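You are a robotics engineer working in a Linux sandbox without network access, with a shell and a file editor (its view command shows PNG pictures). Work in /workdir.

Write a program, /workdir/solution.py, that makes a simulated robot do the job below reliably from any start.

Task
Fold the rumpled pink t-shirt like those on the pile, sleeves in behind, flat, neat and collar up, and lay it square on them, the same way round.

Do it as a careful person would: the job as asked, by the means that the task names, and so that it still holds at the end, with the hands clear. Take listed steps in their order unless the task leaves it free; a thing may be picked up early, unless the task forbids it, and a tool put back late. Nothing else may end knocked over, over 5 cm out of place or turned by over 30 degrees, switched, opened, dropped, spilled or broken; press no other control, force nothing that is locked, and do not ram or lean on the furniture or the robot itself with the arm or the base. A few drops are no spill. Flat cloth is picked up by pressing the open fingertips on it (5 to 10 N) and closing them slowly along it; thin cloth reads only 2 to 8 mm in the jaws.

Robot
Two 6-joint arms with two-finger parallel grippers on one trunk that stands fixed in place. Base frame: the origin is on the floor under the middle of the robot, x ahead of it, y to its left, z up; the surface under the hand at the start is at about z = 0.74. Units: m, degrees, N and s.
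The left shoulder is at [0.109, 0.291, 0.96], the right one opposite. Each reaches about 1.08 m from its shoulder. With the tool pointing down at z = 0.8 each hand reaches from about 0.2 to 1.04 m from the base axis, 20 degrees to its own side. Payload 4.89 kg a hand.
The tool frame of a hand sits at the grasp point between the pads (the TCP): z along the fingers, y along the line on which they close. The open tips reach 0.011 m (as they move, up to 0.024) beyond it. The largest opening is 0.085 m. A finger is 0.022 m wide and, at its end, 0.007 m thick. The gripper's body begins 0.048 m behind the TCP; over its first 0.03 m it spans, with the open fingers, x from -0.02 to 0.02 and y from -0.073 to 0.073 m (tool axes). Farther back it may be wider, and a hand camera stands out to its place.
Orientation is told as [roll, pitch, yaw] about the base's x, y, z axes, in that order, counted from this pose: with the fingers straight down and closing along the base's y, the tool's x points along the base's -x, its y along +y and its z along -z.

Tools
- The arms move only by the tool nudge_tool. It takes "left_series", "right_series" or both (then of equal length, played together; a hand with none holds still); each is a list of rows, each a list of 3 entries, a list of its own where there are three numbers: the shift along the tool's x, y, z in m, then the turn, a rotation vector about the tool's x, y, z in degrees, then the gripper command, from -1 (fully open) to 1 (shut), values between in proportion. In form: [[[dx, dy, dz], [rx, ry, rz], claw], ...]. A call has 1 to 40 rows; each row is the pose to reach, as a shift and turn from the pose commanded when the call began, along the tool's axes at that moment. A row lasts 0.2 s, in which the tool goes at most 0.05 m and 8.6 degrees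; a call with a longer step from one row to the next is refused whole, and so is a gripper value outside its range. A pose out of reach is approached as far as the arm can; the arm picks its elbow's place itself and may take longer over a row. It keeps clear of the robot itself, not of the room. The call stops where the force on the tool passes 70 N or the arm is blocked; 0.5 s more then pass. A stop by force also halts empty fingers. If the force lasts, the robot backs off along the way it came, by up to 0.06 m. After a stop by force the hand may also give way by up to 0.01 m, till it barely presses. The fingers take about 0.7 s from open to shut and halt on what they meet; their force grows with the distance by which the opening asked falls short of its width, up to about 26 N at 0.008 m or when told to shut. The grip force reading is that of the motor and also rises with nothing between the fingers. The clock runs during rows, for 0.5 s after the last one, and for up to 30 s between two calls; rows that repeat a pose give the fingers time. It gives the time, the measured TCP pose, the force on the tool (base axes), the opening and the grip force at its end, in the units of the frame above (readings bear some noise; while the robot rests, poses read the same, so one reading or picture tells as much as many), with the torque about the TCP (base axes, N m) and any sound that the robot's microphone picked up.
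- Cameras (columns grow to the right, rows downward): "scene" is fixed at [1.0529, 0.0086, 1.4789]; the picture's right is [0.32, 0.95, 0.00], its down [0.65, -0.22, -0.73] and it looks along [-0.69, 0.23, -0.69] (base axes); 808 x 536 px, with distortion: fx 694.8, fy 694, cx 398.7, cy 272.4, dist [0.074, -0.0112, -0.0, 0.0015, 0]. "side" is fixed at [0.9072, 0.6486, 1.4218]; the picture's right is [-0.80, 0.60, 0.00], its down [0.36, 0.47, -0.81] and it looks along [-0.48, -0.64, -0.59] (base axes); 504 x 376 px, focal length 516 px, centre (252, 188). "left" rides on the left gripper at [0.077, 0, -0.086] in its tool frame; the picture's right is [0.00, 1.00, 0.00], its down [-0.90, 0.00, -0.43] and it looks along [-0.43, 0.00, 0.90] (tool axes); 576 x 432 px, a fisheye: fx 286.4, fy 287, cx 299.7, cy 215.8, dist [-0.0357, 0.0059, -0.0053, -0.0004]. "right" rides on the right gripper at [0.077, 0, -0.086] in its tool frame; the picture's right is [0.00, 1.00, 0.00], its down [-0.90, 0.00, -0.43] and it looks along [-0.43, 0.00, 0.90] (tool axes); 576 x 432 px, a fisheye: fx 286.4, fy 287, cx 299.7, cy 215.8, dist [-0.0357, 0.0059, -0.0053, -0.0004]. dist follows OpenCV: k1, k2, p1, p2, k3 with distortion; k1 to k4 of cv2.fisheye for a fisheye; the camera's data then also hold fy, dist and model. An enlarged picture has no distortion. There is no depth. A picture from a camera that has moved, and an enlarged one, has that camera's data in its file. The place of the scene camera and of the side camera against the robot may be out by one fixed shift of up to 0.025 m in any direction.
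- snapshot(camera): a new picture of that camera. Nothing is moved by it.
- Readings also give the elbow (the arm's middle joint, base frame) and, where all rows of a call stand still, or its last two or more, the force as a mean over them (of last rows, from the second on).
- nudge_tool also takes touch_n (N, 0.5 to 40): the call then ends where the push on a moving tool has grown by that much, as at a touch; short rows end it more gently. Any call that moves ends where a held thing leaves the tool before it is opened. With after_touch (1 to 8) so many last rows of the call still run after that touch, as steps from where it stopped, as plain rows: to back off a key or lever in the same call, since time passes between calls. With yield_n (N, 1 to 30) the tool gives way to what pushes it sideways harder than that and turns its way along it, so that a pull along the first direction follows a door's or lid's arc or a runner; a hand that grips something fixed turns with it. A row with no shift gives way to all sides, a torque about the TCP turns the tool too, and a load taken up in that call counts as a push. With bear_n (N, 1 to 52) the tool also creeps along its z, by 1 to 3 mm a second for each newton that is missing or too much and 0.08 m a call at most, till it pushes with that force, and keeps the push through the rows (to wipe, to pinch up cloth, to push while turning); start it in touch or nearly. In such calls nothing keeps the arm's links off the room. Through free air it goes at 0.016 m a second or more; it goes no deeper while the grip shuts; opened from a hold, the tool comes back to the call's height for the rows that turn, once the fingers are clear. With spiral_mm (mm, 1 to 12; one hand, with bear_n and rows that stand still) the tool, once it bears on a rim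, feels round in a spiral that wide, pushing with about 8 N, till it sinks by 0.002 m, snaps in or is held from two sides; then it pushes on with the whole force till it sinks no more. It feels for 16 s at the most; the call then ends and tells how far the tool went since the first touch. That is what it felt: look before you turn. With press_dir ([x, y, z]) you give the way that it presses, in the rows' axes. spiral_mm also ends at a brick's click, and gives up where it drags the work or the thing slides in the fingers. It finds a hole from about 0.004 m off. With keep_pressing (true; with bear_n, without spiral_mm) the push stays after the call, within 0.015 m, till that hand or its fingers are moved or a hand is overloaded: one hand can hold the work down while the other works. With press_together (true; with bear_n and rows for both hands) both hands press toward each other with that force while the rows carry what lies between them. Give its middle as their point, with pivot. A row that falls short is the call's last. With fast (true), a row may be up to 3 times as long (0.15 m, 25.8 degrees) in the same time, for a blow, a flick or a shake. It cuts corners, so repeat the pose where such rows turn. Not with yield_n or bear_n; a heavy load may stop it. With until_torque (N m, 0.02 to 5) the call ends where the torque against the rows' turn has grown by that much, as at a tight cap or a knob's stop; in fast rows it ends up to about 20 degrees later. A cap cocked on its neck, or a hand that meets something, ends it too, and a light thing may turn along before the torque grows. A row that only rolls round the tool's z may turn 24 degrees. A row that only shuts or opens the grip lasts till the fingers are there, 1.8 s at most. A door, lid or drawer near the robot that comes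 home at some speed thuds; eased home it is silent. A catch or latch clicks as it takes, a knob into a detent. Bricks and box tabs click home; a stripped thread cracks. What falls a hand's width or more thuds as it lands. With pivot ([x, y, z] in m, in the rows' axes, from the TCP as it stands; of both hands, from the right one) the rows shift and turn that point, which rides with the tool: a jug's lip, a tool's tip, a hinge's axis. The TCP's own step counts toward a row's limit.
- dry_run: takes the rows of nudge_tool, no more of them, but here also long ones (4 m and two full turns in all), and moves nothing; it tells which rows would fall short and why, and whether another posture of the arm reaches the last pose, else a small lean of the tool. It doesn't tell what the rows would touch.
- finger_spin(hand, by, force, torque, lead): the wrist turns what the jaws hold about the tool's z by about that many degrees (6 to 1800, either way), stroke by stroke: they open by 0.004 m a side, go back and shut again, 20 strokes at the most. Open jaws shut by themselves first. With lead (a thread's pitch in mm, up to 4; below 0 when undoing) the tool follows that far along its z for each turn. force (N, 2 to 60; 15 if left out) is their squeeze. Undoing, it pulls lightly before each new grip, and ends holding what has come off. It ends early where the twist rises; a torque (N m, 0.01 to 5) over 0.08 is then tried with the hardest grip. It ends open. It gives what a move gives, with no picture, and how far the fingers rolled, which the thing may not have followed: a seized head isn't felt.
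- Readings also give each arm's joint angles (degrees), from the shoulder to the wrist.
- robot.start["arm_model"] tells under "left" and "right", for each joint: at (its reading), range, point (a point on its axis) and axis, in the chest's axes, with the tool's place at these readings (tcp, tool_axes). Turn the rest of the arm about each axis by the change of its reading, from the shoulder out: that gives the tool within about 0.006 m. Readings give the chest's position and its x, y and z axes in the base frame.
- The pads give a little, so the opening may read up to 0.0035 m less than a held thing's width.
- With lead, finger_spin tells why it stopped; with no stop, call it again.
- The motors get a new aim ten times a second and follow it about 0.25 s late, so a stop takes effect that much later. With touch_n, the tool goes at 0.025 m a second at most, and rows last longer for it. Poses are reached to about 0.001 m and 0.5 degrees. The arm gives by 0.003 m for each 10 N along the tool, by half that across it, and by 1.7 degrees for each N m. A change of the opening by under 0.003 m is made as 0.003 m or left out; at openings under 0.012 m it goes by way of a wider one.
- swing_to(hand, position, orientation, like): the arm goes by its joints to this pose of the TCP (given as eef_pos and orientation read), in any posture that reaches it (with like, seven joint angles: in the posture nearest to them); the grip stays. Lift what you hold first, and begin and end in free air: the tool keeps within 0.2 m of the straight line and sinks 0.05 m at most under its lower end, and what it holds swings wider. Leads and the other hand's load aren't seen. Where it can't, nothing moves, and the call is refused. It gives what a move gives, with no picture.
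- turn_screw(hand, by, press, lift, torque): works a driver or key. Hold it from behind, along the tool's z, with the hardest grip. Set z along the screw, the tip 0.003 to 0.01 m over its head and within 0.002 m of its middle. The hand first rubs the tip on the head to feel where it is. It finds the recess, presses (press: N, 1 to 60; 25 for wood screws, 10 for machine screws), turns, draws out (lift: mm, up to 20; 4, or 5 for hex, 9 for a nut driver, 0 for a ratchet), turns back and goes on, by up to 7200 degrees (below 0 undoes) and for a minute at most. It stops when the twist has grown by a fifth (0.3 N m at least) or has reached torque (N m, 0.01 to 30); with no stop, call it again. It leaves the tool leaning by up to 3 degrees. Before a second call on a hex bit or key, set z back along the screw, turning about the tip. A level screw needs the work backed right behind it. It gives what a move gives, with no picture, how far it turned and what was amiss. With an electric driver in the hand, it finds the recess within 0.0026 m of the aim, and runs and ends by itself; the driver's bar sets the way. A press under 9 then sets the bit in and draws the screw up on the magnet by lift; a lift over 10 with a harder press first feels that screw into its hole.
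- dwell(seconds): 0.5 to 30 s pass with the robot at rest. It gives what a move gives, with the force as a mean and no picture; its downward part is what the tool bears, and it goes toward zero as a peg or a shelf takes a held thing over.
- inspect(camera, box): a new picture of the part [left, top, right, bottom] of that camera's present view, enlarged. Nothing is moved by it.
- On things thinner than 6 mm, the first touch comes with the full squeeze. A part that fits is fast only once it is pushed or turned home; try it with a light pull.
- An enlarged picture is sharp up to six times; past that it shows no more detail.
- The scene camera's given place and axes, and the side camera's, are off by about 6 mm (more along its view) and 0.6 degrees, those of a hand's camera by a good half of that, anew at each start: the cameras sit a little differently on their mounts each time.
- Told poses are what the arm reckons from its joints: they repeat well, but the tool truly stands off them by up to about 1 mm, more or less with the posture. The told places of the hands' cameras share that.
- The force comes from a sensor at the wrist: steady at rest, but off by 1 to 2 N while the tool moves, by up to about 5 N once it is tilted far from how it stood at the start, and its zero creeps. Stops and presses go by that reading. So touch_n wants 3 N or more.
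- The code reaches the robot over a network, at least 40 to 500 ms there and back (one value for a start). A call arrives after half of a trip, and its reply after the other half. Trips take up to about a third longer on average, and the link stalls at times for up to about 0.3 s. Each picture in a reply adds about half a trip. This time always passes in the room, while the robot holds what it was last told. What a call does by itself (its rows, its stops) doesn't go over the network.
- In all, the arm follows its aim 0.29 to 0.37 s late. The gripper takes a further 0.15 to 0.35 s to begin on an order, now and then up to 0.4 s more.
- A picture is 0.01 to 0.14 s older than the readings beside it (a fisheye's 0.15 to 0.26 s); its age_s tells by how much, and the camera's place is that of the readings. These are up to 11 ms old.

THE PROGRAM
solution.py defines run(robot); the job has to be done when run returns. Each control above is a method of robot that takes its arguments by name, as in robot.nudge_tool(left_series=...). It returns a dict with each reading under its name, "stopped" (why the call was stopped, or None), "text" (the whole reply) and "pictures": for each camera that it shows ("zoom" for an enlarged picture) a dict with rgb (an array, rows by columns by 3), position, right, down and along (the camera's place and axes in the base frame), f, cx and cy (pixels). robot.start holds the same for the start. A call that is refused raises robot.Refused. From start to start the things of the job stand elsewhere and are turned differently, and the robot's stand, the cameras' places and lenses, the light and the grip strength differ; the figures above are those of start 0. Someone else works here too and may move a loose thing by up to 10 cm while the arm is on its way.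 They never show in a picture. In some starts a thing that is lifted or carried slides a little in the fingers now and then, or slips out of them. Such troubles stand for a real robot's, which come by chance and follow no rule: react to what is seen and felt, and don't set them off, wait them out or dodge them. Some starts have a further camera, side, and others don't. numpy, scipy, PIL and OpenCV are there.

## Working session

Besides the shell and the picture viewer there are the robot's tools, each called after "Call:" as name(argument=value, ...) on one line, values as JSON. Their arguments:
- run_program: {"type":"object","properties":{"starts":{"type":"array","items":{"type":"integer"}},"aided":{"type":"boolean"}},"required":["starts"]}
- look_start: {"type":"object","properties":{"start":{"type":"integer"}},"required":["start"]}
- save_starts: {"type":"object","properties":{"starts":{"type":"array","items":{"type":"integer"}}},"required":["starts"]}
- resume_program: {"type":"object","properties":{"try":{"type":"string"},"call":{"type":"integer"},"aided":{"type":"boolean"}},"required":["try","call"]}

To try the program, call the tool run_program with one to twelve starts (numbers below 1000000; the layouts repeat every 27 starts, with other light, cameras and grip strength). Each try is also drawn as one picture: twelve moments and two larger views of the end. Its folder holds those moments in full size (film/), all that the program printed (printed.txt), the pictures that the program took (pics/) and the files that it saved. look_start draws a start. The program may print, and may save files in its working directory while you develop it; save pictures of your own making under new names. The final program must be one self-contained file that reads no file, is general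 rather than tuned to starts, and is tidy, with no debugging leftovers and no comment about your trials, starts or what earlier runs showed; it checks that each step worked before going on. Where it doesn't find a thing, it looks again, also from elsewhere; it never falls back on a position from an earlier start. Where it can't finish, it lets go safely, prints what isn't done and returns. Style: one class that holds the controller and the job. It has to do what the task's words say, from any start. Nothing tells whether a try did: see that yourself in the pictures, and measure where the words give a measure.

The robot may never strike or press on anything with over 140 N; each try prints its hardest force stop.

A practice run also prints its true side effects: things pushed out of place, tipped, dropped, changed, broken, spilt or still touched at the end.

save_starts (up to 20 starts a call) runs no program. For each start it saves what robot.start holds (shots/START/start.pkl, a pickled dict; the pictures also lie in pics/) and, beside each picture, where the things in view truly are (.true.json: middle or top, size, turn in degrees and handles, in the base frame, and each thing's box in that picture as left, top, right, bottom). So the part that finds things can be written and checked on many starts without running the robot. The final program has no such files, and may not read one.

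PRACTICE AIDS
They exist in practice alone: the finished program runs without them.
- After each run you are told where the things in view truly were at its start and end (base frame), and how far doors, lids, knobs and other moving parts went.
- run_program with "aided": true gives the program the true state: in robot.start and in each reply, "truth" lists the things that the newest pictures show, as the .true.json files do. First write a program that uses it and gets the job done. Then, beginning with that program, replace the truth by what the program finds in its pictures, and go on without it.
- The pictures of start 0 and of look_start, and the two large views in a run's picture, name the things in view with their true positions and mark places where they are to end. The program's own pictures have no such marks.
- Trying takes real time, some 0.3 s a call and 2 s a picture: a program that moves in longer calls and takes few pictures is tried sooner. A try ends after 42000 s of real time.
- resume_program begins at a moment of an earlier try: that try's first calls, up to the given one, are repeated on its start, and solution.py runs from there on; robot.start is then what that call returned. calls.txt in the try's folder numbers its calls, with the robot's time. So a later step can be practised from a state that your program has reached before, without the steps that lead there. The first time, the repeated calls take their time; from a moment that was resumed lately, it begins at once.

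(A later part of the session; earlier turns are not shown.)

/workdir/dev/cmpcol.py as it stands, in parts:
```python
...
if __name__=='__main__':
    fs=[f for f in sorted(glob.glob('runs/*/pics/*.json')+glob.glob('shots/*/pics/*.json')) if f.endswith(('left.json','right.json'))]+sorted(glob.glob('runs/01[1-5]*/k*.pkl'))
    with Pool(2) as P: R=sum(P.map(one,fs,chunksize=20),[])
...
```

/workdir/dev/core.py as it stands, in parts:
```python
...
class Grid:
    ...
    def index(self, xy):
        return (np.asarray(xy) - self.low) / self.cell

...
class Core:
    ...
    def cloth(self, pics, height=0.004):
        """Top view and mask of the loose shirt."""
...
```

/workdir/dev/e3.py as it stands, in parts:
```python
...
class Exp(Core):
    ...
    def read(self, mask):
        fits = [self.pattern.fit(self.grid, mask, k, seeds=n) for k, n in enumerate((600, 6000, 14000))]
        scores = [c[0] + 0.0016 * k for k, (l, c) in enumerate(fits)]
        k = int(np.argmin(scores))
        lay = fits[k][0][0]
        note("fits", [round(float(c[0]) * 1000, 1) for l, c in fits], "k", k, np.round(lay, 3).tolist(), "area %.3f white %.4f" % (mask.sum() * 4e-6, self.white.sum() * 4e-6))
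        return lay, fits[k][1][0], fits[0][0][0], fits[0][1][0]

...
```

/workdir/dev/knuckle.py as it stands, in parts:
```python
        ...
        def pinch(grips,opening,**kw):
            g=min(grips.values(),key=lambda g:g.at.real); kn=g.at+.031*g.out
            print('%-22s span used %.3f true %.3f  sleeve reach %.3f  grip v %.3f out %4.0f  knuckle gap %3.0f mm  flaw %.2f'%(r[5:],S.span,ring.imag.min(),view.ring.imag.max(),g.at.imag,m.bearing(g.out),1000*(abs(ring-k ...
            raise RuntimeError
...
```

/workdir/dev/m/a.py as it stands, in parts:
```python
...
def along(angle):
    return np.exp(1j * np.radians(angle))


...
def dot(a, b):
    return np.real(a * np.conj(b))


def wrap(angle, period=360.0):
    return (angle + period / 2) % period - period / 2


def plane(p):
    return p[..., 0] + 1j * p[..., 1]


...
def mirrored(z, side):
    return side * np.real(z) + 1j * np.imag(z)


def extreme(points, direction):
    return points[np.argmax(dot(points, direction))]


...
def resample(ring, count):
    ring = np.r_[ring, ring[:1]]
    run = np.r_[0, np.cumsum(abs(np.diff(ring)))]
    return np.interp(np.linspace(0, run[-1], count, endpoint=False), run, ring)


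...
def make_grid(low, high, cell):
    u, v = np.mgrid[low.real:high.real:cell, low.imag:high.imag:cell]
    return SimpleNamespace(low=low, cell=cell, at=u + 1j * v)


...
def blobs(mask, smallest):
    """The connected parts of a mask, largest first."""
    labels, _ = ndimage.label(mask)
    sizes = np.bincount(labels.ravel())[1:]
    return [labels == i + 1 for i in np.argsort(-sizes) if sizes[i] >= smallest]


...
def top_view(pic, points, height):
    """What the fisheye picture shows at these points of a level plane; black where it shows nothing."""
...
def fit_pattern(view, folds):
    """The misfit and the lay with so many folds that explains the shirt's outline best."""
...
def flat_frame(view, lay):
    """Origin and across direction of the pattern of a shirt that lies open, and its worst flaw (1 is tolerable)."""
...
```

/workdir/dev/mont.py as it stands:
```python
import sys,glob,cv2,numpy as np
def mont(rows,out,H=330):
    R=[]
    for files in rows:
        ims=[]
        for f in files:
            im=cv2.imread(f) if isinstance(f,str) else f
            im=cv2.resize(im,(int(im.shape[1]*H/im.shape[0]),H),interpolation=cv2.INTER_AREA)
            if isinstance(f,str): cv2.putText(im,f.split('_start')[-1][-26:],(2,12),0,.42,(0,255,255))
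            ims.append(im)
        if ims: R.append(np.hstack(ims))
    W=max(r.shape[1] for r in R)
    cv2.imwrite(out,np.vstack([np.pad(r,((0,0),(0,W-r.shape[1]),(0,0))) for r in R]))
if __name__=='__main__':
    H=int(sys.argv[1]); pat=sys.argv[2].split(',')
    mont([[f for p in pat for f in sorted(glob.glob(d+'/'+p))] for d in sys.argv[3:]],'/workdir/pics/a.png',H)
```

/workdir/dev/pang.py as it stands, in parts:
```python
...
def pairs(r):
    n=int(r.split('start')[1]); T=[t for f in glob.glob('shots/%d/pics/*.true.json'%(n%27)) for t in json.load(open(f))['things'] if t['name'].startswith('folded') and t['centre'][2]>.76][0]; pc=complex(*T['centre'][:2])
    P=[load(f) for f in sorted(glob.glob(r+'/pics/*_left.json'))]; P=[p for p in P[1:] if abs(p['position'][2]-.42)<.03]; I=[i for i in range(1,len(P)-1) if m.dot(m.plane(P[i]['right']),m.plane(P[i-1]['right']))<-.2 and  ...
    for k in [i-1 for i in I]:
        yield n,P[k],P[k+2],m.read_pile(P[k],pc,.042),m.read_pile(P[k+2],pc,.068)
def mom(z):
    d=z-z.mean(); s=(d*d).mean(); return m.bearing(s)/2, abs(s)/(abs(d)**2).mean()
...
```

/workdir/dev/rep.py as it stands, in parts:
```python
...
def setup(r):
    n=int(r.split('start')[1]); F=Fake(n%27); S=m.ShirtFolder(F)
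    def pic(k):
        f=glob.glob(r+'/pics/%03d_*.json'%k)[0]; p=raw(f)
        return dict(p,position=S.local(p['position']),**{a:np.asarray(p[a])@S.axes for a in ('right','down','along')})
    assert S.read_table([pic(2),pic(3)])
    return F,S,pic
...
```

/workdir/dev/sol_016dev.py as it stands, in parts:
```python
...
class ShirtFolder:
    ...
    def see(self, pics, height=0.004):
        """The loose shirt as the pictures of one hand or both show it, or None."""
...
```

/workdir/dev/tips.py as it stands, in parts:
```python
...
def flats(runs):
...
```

View /workdir/pics/a.png

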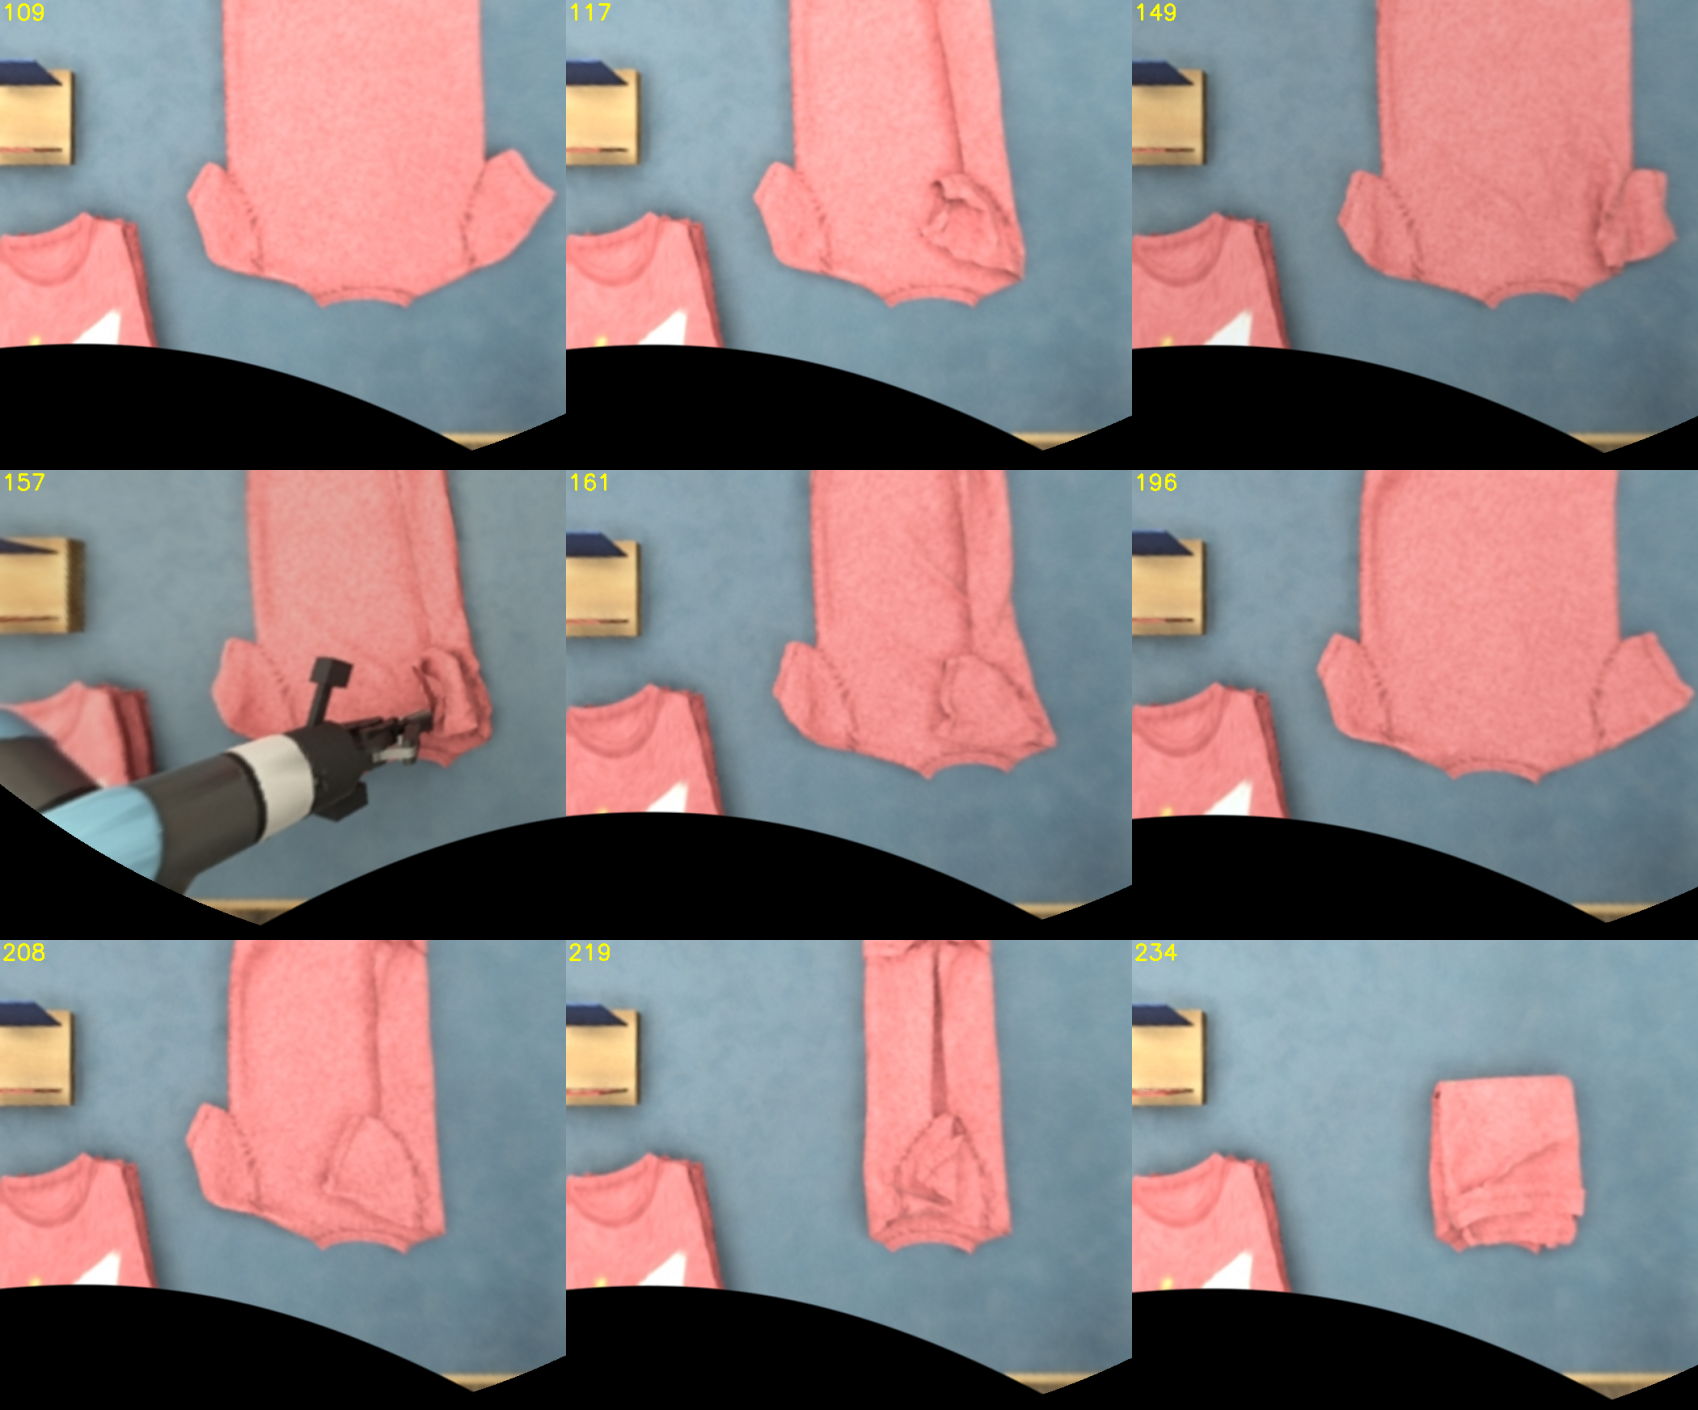

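```bash
cd /workdir && cat > /tmp/b.py <<'E'
import sys; sys.path.insert(0,'/workdir/dev')
from pang import *
def bulge(p,b):
    z=(m.resample(p.ring,400)-b.middle)/b.axis; out=[]
    for s in m.SIDE:
        h=z[z.imag*s>0]; x=np.arange(-.075,.076,.005)+(z.real.max()+z.real.min())/2
        w=np.array([abs(h.imag[abs(h.real-l)<.003]).max() for l in x])
        out.append((w-np.linspace(w[0],w[-1],len(w))).max())
    return np.round(1000*np.array(out),1)
def big(p):
    g=m.make_grid(p.middle-.2-.2j,p.middle+.2+.2j,.002); M=np.zeros(g.at.shape,bool); i=(p.print-g.low)/.002; M[np.floor(i.real+.3).astype(int),np.floor(i.imag+.3).astype(int)]=1
    B=m.blobs(M,1); return g.at[B[0]] if B else np.zeros(1,complex)
for r in sys.argv[1:]:
    for n,p,q,b,a in pairs(r):
        print(r[5:8],n,'bulge before',bulge(b,b),'after',bulge(a,b),'turn %.1f'%m.wrap(mom(big(a))[0]-mom(big(b))[0],180),len(big(b)),len(big(a)))
E
python3 /tmp/b.py runs/018_* runs/019_* runs/020_* runs/022_* runs/028_* 2>/dev/null
```

```text
018 176716 bulge before [1.  2.3] after [2.3 0.9] turn 0.5 1340 1263
018 275276 bulge before [0.6 2.4] after [ 6.9 10.7] turn 12.8 1301 1265
018 275497 bulge before [1.5 2.3] after [2.8 3.5] turn 4.6 1220 1140
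018 294046 bulge before [1.6 3.1] after [2.5 3.7] turn 4.3 1345 1287
018 361413 bulge before [1.4 2.7] after [2.2 2.7] turn -1.7 1271 1244
018 395402 bulge before [2.7 2.8] after [4.6 6.7] turn 2.0 1367 1274
018 609145 bulge before [3.1 1.2] after [3.9 2.2] turn 4.1 1189 1115
018 635118 bulge before [0.8 2.6] after [0.7 3.9] turn -0.5 1310 1228
018 684266 bulge before [2.1 1.4] after [3.1 7.8] turn -0.1 1258 1162
018 912441 bulge before [1.8 1.7] after [1.9 0.3] turn -6.4 1380 1311
018 912441 bulge before [1.8 2.9] after [2.7 3.4] turn -1.7 1323 1286
018 917826 bulge before [1.3 1.9] after [2.  6.8] turn 5.1 1300 1181
018 962755 bulge before [2.2 1.1] after [1.3 4.6] turn -0.7 1497 1345
019 101488 bulge before [2.1 1.6] after [2.3 1.9] turn -0.1 1273 1201
019 149669 bulge before [1.3 2.8] after [2.5 3. ] turn -2.3 1247 1196
019 236181 bulge before [0.7 2. ] after [3.2 1.3] turn -1.0 1370 1595
019 419979 bulge before [1.3 2.5] after [2.8 1.2] turn 1.7 1423 1433
019 426546 bulge before [2.2 1. ] after [5.2 5.7] turn 4.9 1374 1309
019 475834 bulge before [2.2 1.9] after [8.  1.6] turn 6.2 1353 1332
019 510344 bulge before [2.2 1.6] after [6.5 4.7] turn -0.9 1268 1182
019 522577 bulge before [0.8 1.6] after [4.7 5. ] turn -3.7 1414 1237
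019 522577 bulge before [1.9 1.4] after [0.1 5.9] turn 3.0 1424 1392
019 667123 bulge before [2.  1.7] after [3.7 2.3] turn -2.3 1356 1246
019 684729 bulge before [1.5 1.7] after [2.9 3.1] turn 5.1 1260 1224
019 684729 bulge before [1.7 2.6] after [4.5 4.4] turn -2.0 1303 1161
019 822511 bulge before [1.5 2.2] after [4.1 2.7] turn -0.8 1260 1140
019 863034 bulge before [1.6 1.6] after [3.1 2.8] turn 5.0 1205 1114
020 159721 bulge before [2.1 2.4] after [4.2 4.4] turn -1.2 1416 1323
020 159721 bulge before [1.8 1.1] after [4.7 1. ] turn 4.5 1409 1270
020 206607 bulge before [1.4 3. ] after [0.  1.3] turn 71.7 1302 1
020 206607 bulge before [0.2 2.6] after [1.7 2.5] turn -1.1 1358 1351
020 209700 bulge before [1.8 1.9] after [5. 3.] turn 1.1 1306 1278
020 248339 bulge before [1.2 2.3] after [5.8 2.9] turn 4.9 1338 1276
020 294544 bulge before [1.7 2.1] after [4.4 6.8] turn 3.7 1283 1261
020 326705 bulge before [2.3 2.2] after [6.3 2.8] turn 5.1 1233 1103
020 396214 bulge before [2. 2.] after [2.7 5.6] turn 0.4 1272 1211
020 486758 bulge before [1.7 1.8] after [3.  2.3] turn -0.6 1318 1312
020 606370 bulge before [0.1 1.9] after [0.7 5.3] turn 2.8 1202 1135
020 746727 bulge before [1.1 2.4] after [9.4 4.3] turn 0.7 1344 1285
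020 74747 bulge before [1.7 2.5] after [2.  2.7] turn 3.0 1187 1142
020 755177 bulge before [1.4 2.4] after [5.9 3.6] turn 2.0 1339 1192
022 114875 bulge before [0.8 2.8] after [6.3 3.7] turn 0.4 1303 1170
022 167958 bulge before [1.1 0.7] after [0.  1.9] turn -2.2 1321 1188
022 240397 bulge before [1.5 1.9] after [3.9 4.7] turn 6.1 1309 1242
022 275396 bulge before [1.1 2.4] after [3.  6.4] turn 0.9 1275 1206
022 275396 bulge before [1.  2.8] after [4.  2.6] turn 0.6 1327 1222
022 353028 bulge before [1.3 2.8] after [6.5 3. ] turn 25.3 1335 1071
022 437054 bulge before [2.5 1.9] after [2.5 3.9] turn -1.4 1233 1179
022 456324 bulge before [0.9 2.2] after [0.8 2.3] turn -3.5 1338 1256
022 503452 bulge before [0.5 2.3] after [5.3 3.8] turn 1.3 1366 1282
022 592251 bulge before [1.3 2.2] after [4.4 4.4] turn -0.5 1389 1313
022 638613 bulge before [1.4 1.8] after [4.5 5.4] turn 5.8 1325 1189
022 638613 bulge before [0.9 1.9] after [4.8 5. ] turn -0.1 1318 1233
022 68794 bulge before [2.  1.2] after [3.3 5.4] turn 4.2 1215 1097
022 818207 bulge before [1.5 3.2] after [0.8 5.3] turn -2.4 1293 1300
028 149483 bulge before [1.3 2.1] after [ 5.1 14. ] turn 4.3 1475 1376
028 246082 bulge before [1.9 2.3] after [1.3 3.5] turn 6.8 1410 1223
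028 309243 bulge before [1.2 1.9] after [2.2 2.7] turn -1.6 1337 1321
028 323448 bulge before [1.8 2.3] after [8.3 2. ] turn 4.2 1396 1309
028 384635 bulge before [0.8 2. ] after [3.1 3.5] turn -0.4 1371 1289
028 678348 bulge before [2. 1.] after [2.3 3.1] turn -5.2 1255 1182
028 688150 bulge before [1.3 2.2] after [4.4 1.3] turn -0.0 1470 1257
028 695020 bulge before [1.1 1.8] after [4.9 2.9] turn 1.4 1348 1335
028 765304 bulge before [2.1 3. ] after [5.7 4.8] turn -0.2 1414 1369
028 765304 bulge before [1.8 2.3] after [4.4 1.2] turn -2.4 1383 1338
028 786680 bulge before [1.1 2.9] after [3.4 3.2] turn -3.6 1266 1201
028 84702 bulge before [1.8 2.9] after [6.3 3.3] turn 10.6 1270 1195
028 84702 bulge before [1.1 2.6] after [4.3 1.8] turn 0.8 1273 1191
028 890807 bulge before [1.1 2.1] after [1.9 0.7] turn -1.6 1295 1197
```

```bash
cd /workdir && cat > dev/packets.py <<'E'
"""The strip before the half fold and the packet after it, for each lay."""
import sys; sys.path.insert(0,'/workdir/dev')
from rep import *
from mont import mont
ims=[]
for r in sys.argv[2:]:
    F,S,pic=setup(r); ks=[int(f.split('/')[-1][:3]) for f in sorted(glob.glob(r+'/pics/*_left.json'))][1:]; P={k:pic(k) for k in ks}
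    low=[k for k in ks if abs(P[k]['position'][2]-.42)<.03]
    I=[i for i in range(1,len(low)-1) if all(m.dot(m.plane(P[low[i]]['right']),m.plane(P[low[i+d]]['right']))<-.2 for d in(-1,1))]
    for i in I:
        k=ks[ks.index(low[i])+1]; j=ks[ks.index(low[i-1])-1]
        v=S.see({0:P[k]}); c=v.cloth.mean(); 
        g=m.make_grid(c-.14-.13j,c+(.36 if sys.argv[1]=='strip' else .14)+.13j,.001)
        im=m.top_view(P[j if sys.argv[1]=='strip' else k],g.at,.015)[::-1,::-1,::-1].astype('f4')
        gr=im[...,1]; gr=np.clip(128+3*(gr-cv2.GaussianBlur(gr,(0,0),25)),0,255); im=np.dstack([gr]*3).astype('u1').copy()
        cv2.putText(im,r.split('start')[1],(2,14),0,.5,(0,255,255)); ims.append(im)
mont([ims[i:i+7] for i in range(0,len(ims),7)],'/workdir/pics/a.png',480 if sys.argv[1]=='strip' else 280)
E
python3 dev/packets.py packet runs/022_* runs/028_*
```

```text
(no output)
```

View /workdir/pics/a.png

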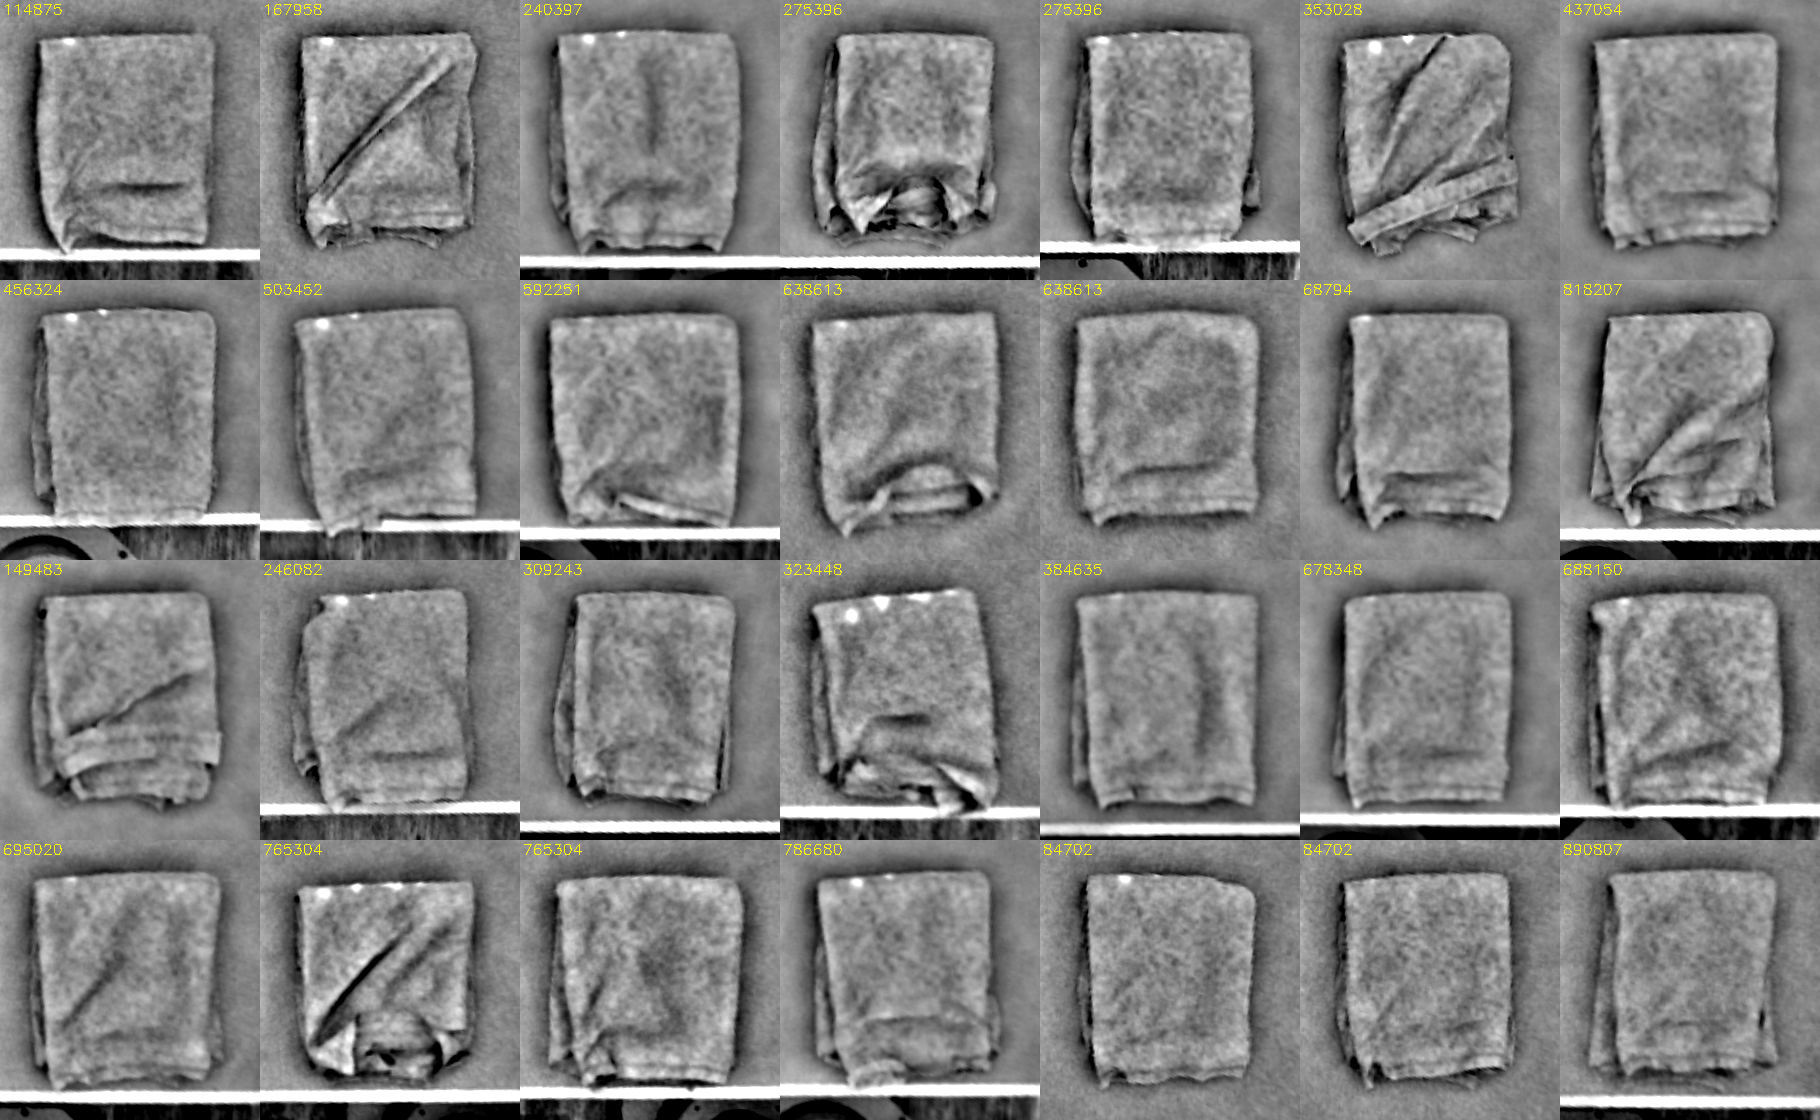

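```bash
cd /workdir && cat > dev/flats.py <<'E'
"""The accepted flat states that led to a lay."""
import sys,pickle; sys.path.insert(0,'/workdir/dev')
from rep import *
from mont import mont
ims=[];out=[]
for r in sys.argv[1:]:
    F,S,pic=setup(r); fs=[f.split('/')[-1] for f in sorted(glob.glob(r+'/pics/*.json'))]; fs=[f for f in fs if not f.startswith('000')]; al=[int(f[:3]) for f in fs]
    ks=[int(f[:3]) for f in fs if 'left' in f]; P={k:pic(k) for k in ks}
    low=[k for k in ks if abs(P[k]['position'][2]-.42)<.03]
    I=[i for i in range(1,len(low)-1) if all(m.dot(m.plane(P[low[i]]['right']),m.plane(P[low[i+d]]['right']))<-.2 for d in(-1,1))]
    for i in I:
        k=al[al.index(low[i-1])-8]
        v=S.see({0:pic(k),1:pic(k+1)}); o,ac,fl=m.flat_frame(v,m.fit_pattern(v,0)[1]); ring=(v.ring-o)/ac
        hem=(m.extreme(ring,1-1j)+m.extreme(ring,-1-1j))/2
        prof=[ring[(abs(ring.real-x)<.01)&(ring.imag<.2)].imag.mean() for x in (-.12,-.06,0,.06,.12)]
        print(r[5:8],'%6s'%r.split('start')[1],k,'flaw %.2f'%fl,'hem %.0f'%(1000*hem.imag),np.round(1000*np.array(prof)),'area %.4f'%v.area,flush=True)
        g=m.make_grid(-.19-.03j,.19+.09j,.001); im=m.top_view(P[k],o+g.at*ac+S.skew,.004).transpose(1,0,2)[::-1,::-1].astype('f4')
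        gr=im[...,1]; gr=np.clip(128+3*(gr-cv2.GaussianBlur(gr,(0,0),25)),0,255); im=np.dstack([gr]*3).astype('u1').copy()
        cv2.putText(im,r.split('start')[1],(2,14),0,.5,(0,255,255)); ims.append(im)
mont([ims[i:i+4] for i in range(0,len(ims),4)],'/workdir/pics/a.png',140)
E
OMP_NUM_THREADS=1 python3 dev/flats.py runs/019_* runs/020_* ; OMP_NUM_THREADS=1 python3 dev/flats.py runs/022_* runs/028_*
```

```text
019 101488 88 flaw 0.63 hem 3 [ 4. -1. -2. -1. -1.] area 0.1463
019 149669 90 flaw 0.74 hem 2 [-0. -2. -5. -4. -1.] area 0.1457
019 236181 87 flaw 0.83 hem 3 [ 6.  2. -3. -6. -8.] area 0.1455
019 419979 110 flaw 0.75 hem 0 [ 0.  6.  6.  2. -2.] area 0.1431
019 426546 89 flaw 0.92 hem -4 [ -6. -11. -11. -12. -10.] area 0.1530
019 475834 110 flaw 0.82 hem -6 [-4. -4. -6. -7. -9.] area 0.1465
019 510344 88 flaw 0.69 hem 10 [8. 6. 4. 5. 7.] area 0.1437
019 522577 88 flaw 0.92 hem -7 [ -2.  -6.  -7. -10. -12.] area 0.1462
019 522577 215 flaw 0.96 hem -7 [ -2.  -6.  -8.  -9. -11.] area 0.1517
019 667123 111 flaw 0.64 hem -1 [-1. -1. -3. -3. -2.] area 0.1439
019 684729 86 flaw 1.05 hem 14 [15.  9.  2. -0. -2.] area 0.1448
019 684729 227 flaw 0.85 hem 6 [2. 0. 0. 2. 5.] area 0.1448
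019 822511 111 flaw 0.81 hem -0 [ 2.  2. -1. -0. -3.] area 0.1441
019 863034 89 flaw 0.65 hem 1 [ 4.  1. -3. -5. -7.] area 0.1440
020 159721 88 flaw 0.61 hem 7 [7. 5. 1. 1. 0.] area 0.1422
020 159721 210 flaw 0.94 hem 2 [10.  8.  3. -3. -5.] area 0.1399
020 206607 50 flaw 0.87 hem 1 [-8. -3.  1.  4.  6.] area 0.1423
020 206607 273 flaw 0.70 hem -4 [-4. -3. -4. -4. -4.] area 0.1450
020 209700 112 flaw 0.67 hem -0 [-2. -2. -1. -0.  0.] area 0.1445
020 248339 88 flaw 0.78 hem 1 [ 3. -2. -5. -7. -6.] area 0.1469
020 294544 98 flaw 1.29 hem 2 [ 3. -1. -4. -5. -3.] area 0.1472
020 326705 89 flaw 0.76 hem 3 [ 2.  1. -1. -1.  1.] area 0.1417
020 396214 88 flaw 0.73 hem -2 [-1. -4. -6. -7. -6.] area 0.1456
020 486758 90 flaw 0.78 hem -1 [ 2. -2. -6. -8. -8.] area 0.1478
020 606370 87 flaw 0.63 hem -3 [-2.  1. -1. -4. -9.] area 0.1435
020 746727 160 flaw 0.75 hem 2 [ 1. -2. -3. -2. -1.] area 0.1454
020  74747 87 flaw 0.76 hem -1 [  3.   3.  -1.  -6. -10.] area 0.1445
020 755177 90 flaw 0.79 hem 0 [ 3. -0. -2. -3. -3.] area 0.1472
022 114875 89 flaw 0.78 hem 2 [ 5.  2. -1. -2. -4.] area 0.1463
022 167958 128 flaw 0.93 hem -7 [-12.  -9.  -8.  -9. -11.] area 0.1487
022 240397 89 flaw 0.83 hem -3 [ 1. -1. -5. -7. -6.] area 0.1479
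022 275396 112 flaw 0.82 hem -4 [-2. -0. -2. -2. -3.] area 0.1450
022 275396 294 flaw 0.96 hem -2 [ 1. -0. -3. -6. -8.] area 0.1445
022 353028 89 flaw 0.83 hem 19 [5. 5. 3. 1. 6.] area 0.1404
022 437054 88 flaw 0.72 hem -6 [ -5.  -8.  -9. -10.  -9.] area 0.1487
022 456324 111 flaw 0.61 hem -0 [ 2.  1. -1. -2. -3.] area 0.1417
022 503452 89 flaw 1.10 hem 5 [10. 12.  4. -1. -5.] area 0.1418
022 592251 87 flaw 0.66 hem 2 [ 2. -1. -2. -2. -3.] area 0.1478
022 638613 87 flaw 0.56 hem 4 [ 9.  5. -2. -6. -5.] area 0.1437
022 638613 228 flaw 0.76 hem 1 [ 5.  8.  1. -3. -4.] area 0.1444
022  68794 88 flaw 0.96 hem 4 [ 6.  2. -2. -4. -3.] area 0.1433
022 818207 87 flaw 0.79 hem 9 [5. 3. 1. 1. 3.] area 0.1376
028 149483 196 flaw 0.79 hem 11 [7. 4. 5. 4. 8.] area 0.1443
028 246082 66 flaw 0.91 hem -7 [-0. -2. -4. -4. -9.] area 0.1433
028 309243 112 flaw 0.67 hem -2 [-3. -3. -4. -5. -6.] area 0.1463
028 323448 151 flaw 1.10 hem -12 [-16. -14. -16. -16. -19.] area 0.1507
028 384635 109 flaw 0.78 hem -8 [-12. -11. -11. -11. -11.] area 0.1524
028 678348 111 flaw 0.74 hem -4 [-4. -3. -6. -6. -7.] area 0.1437
028 688150 87 flaw 0.71 hem -7 [-2. -6. -8. -9. -8.] area 0.1481
028 695020 88 flaw 0.71 hem -5 [-7. -5. -5. -4. -5.] area 0.1422
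028 765304 90 flaw 0.78 hem 8 [12. 10.  7.  5.  2.] area 0.1425
028 765304 222 flaw 0.73 hem 1 [ 2.  3.  1. -0. -2.] area 0.1397
028 786680 89 flaw 0.99 hem 7 [5. 6. 4. 2. 2.] area 0.1420
028  84702 88 flaw 0.73 hem 5 [2. 1. 0. 1. 3.] area 0.1410
028  84702 220 flaw 0.64 hem -2 [ 4.  3. -2. -5. -8.] area 0.1436
028 890807 112 flaw 0.70 hem 2 [ 3.  4.  2. -1. -1.] area 0.1404
```

View /workdir/pics/a.png

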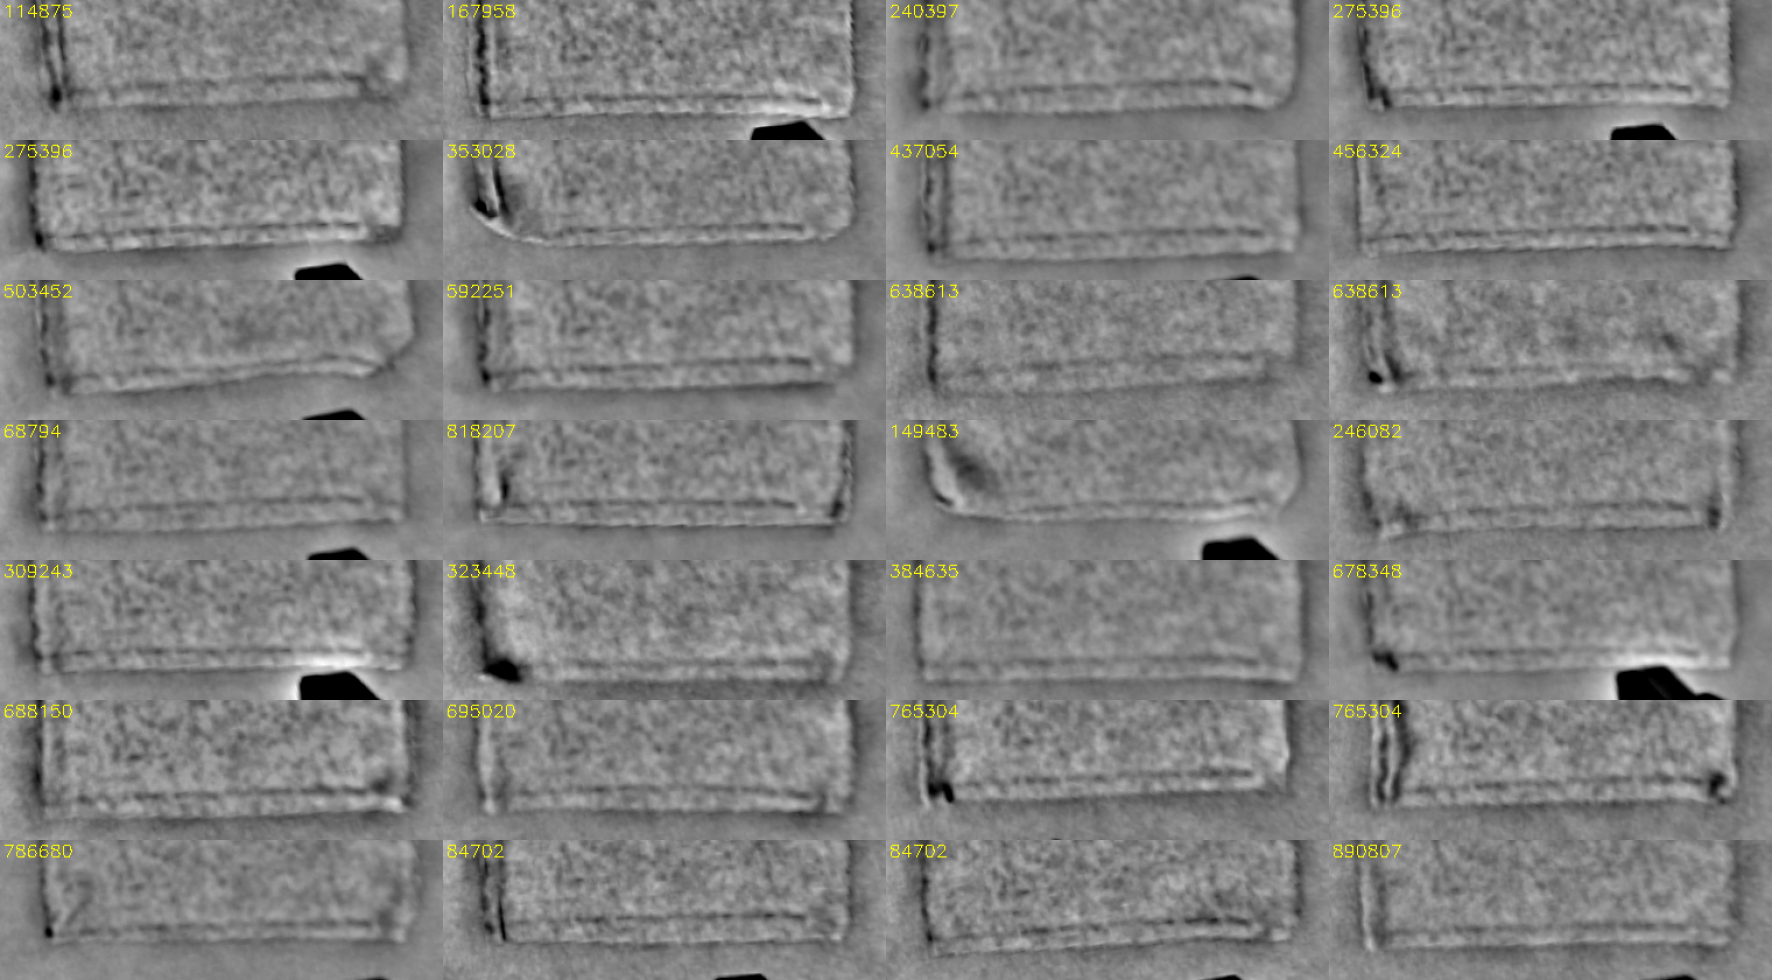

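```bash
cd /workdir && python3 - <<'E'
s=open('dev/flats.py').read()
s=s.replace("""        print(r[5:8],""","""        rd=[]
        for sd in m.SIDE:
            h=m.mirrored(ring,sd); x=h[(h.real>.06)&(abs(h.imag-.07)<.03)].real.mean(); y=h[(h.imag<.1)&(abs(h.real-.07)<.03)].imag.mean()
            rd.append(m.dot(complex(x,y)-m.extreme(h,1-1j),m.along(-45)))
        print('round %5.1f %5.1f sum %5.1f'%(1000*rd[0],1000*rd[1],1000*sum(rd)),end=' ')
        print(r[5:8],""")
open('dev/flats.py','w').write(s)
E
(OMP_NUM_THREADS=1 python3 dev/flats.py runs/018_* runs/019_* runs/020_* >/tmp/f1.txt 2>&1 &) ; OMP_NUM_THREADS=1 python3 dev/flats.py runs/022_* runs/028_* > /tmp/f2.txt; sleep 25; cat /tmp/f1.txt /tmp/f2.txt | sort -k5 -n -r | head -24
```

```text
round  18.4  15.5 sum  33.9 028 149483 196 flaw 0.79 hem 11 [7. 4. 5. 4. 8.] area 0.1443
round  14.6  11.3 sum  25.9 022 353028 89 flaw 0.83 hem 19 [5. 5. 3. 1. 6.] area 0.1404
round   6.6  16.6 sum  23.2 019 684729 86 flaw 1.05 hem 14 [15.  9.  2. -0. -2.] area 0.1448
round   7.4  10.9 sum  18.3 020 248339 88 flaw 0.78 hem 1 [ 3. -2. -5. -7. -6.] area 0.1469
round   9.5   8.3 sum  17.8 019 426546 89 flaw 0.92 hem -4 [ -6. -11. -11. -12. -10.] area 0.1530
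round   3.1  14.5 sum  17.6 028 786680 89 flaw 0.99 hem 7 [5. 6. 4. 2. 2.] area 0.1420
round   5.8  11.0 sum  16.8 018 917826 88 flaw 1.02 hem 4 [ 6.  1. -2. -3. -4.] area 0.1437
round   1.6  15.1 sum  16.7 018 684266 88 flaw 0.91 hem 5 [ 7.  3. -2. -4. -5.] area 0.1436
round   7.2   9.3 sum  16.5 020 486758 90 flaw 0.78 hem -1 [ 2. -2. -6. -8. -8.] area 0.1478
round   7.6   7.9 sum  15.5 019 149669 90 flaw 0.74 hem 2 [-0. -2. -5. -4. -1.] area 0.1457
round   3.7  11.4 sum  15.1 019 101488 88 flaw 0.63 hem 3 [ 4. -1. -2. -1. -1.] area 0.1463
round   4.3  10.3 sum  14.6 020 606370 87 flaw 0.63 hem -3 [-2.  1. -1. -4. -9.] area 0.1435
round   2.3  12.2 sum  14.5 022 503452 89 flaw 1.10 hem 5 [10. 12.  4. -1. -5.] area 0.1418
round   9.3   4.6 sum  13.9 028 323448 151 flaw 1.10 hem -12 [-16. -14. -16. -16. -19.] area 0.1507
round   2.7  11.0 sum  13.8 019 236181 87 flaw 0.83 hem 3 [ 6.  2. -3. -6. -8.] area 0.1455
round   6.8   6.9 sum  13.7 028 678348 111 flaw 0.74 hem -4 [-4. -3. -6. -6. -7.] area 0.1437
round   5.9   7.7 sum  13.7 028 384635 109 flaw 0.78 hem -8 [-12. -11. -11. -11. -11.] area 0.1524
round   5.7   8.0 sum  13.7 019 684729 227 flaw 0.85 hem 6 [2. 0. 0. 2. 5.] area 0.1448
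round   4.0   9.5 sum  13.5 022 638613 87 flaw 0.56 hem 4 [ 9.  5. -2. -6. -5.] area 0.1437
round   5.4   8.0 sum  13.4 018 912441 234 flaw 0.66 hem 2 [ 1.  1. -0. -1. -2.] area 0.1409
round   6.2   7.1 sum  13.3 022  68794 88 flaw 0.96 hem 4 [ 6.  2. -2. -4. -3.] area 0.1433
round   3.9   9.3 sum  13.2 022 818207 87 flaw 0.79 hem 9 [5. 3. 1. 1. 3.] area 0.1376
round   5.1   7.9 sum  13.0 028  84702 88 flaw 0.73 hem 5 [2. 1. 0. 1. 3.] area 0.1410
round   5.0   7.9 sum  13.0 018 395402 90 flaw 0.91 hem -2 [ 3.  1. -0. -1. -4.] area 0.1480
```

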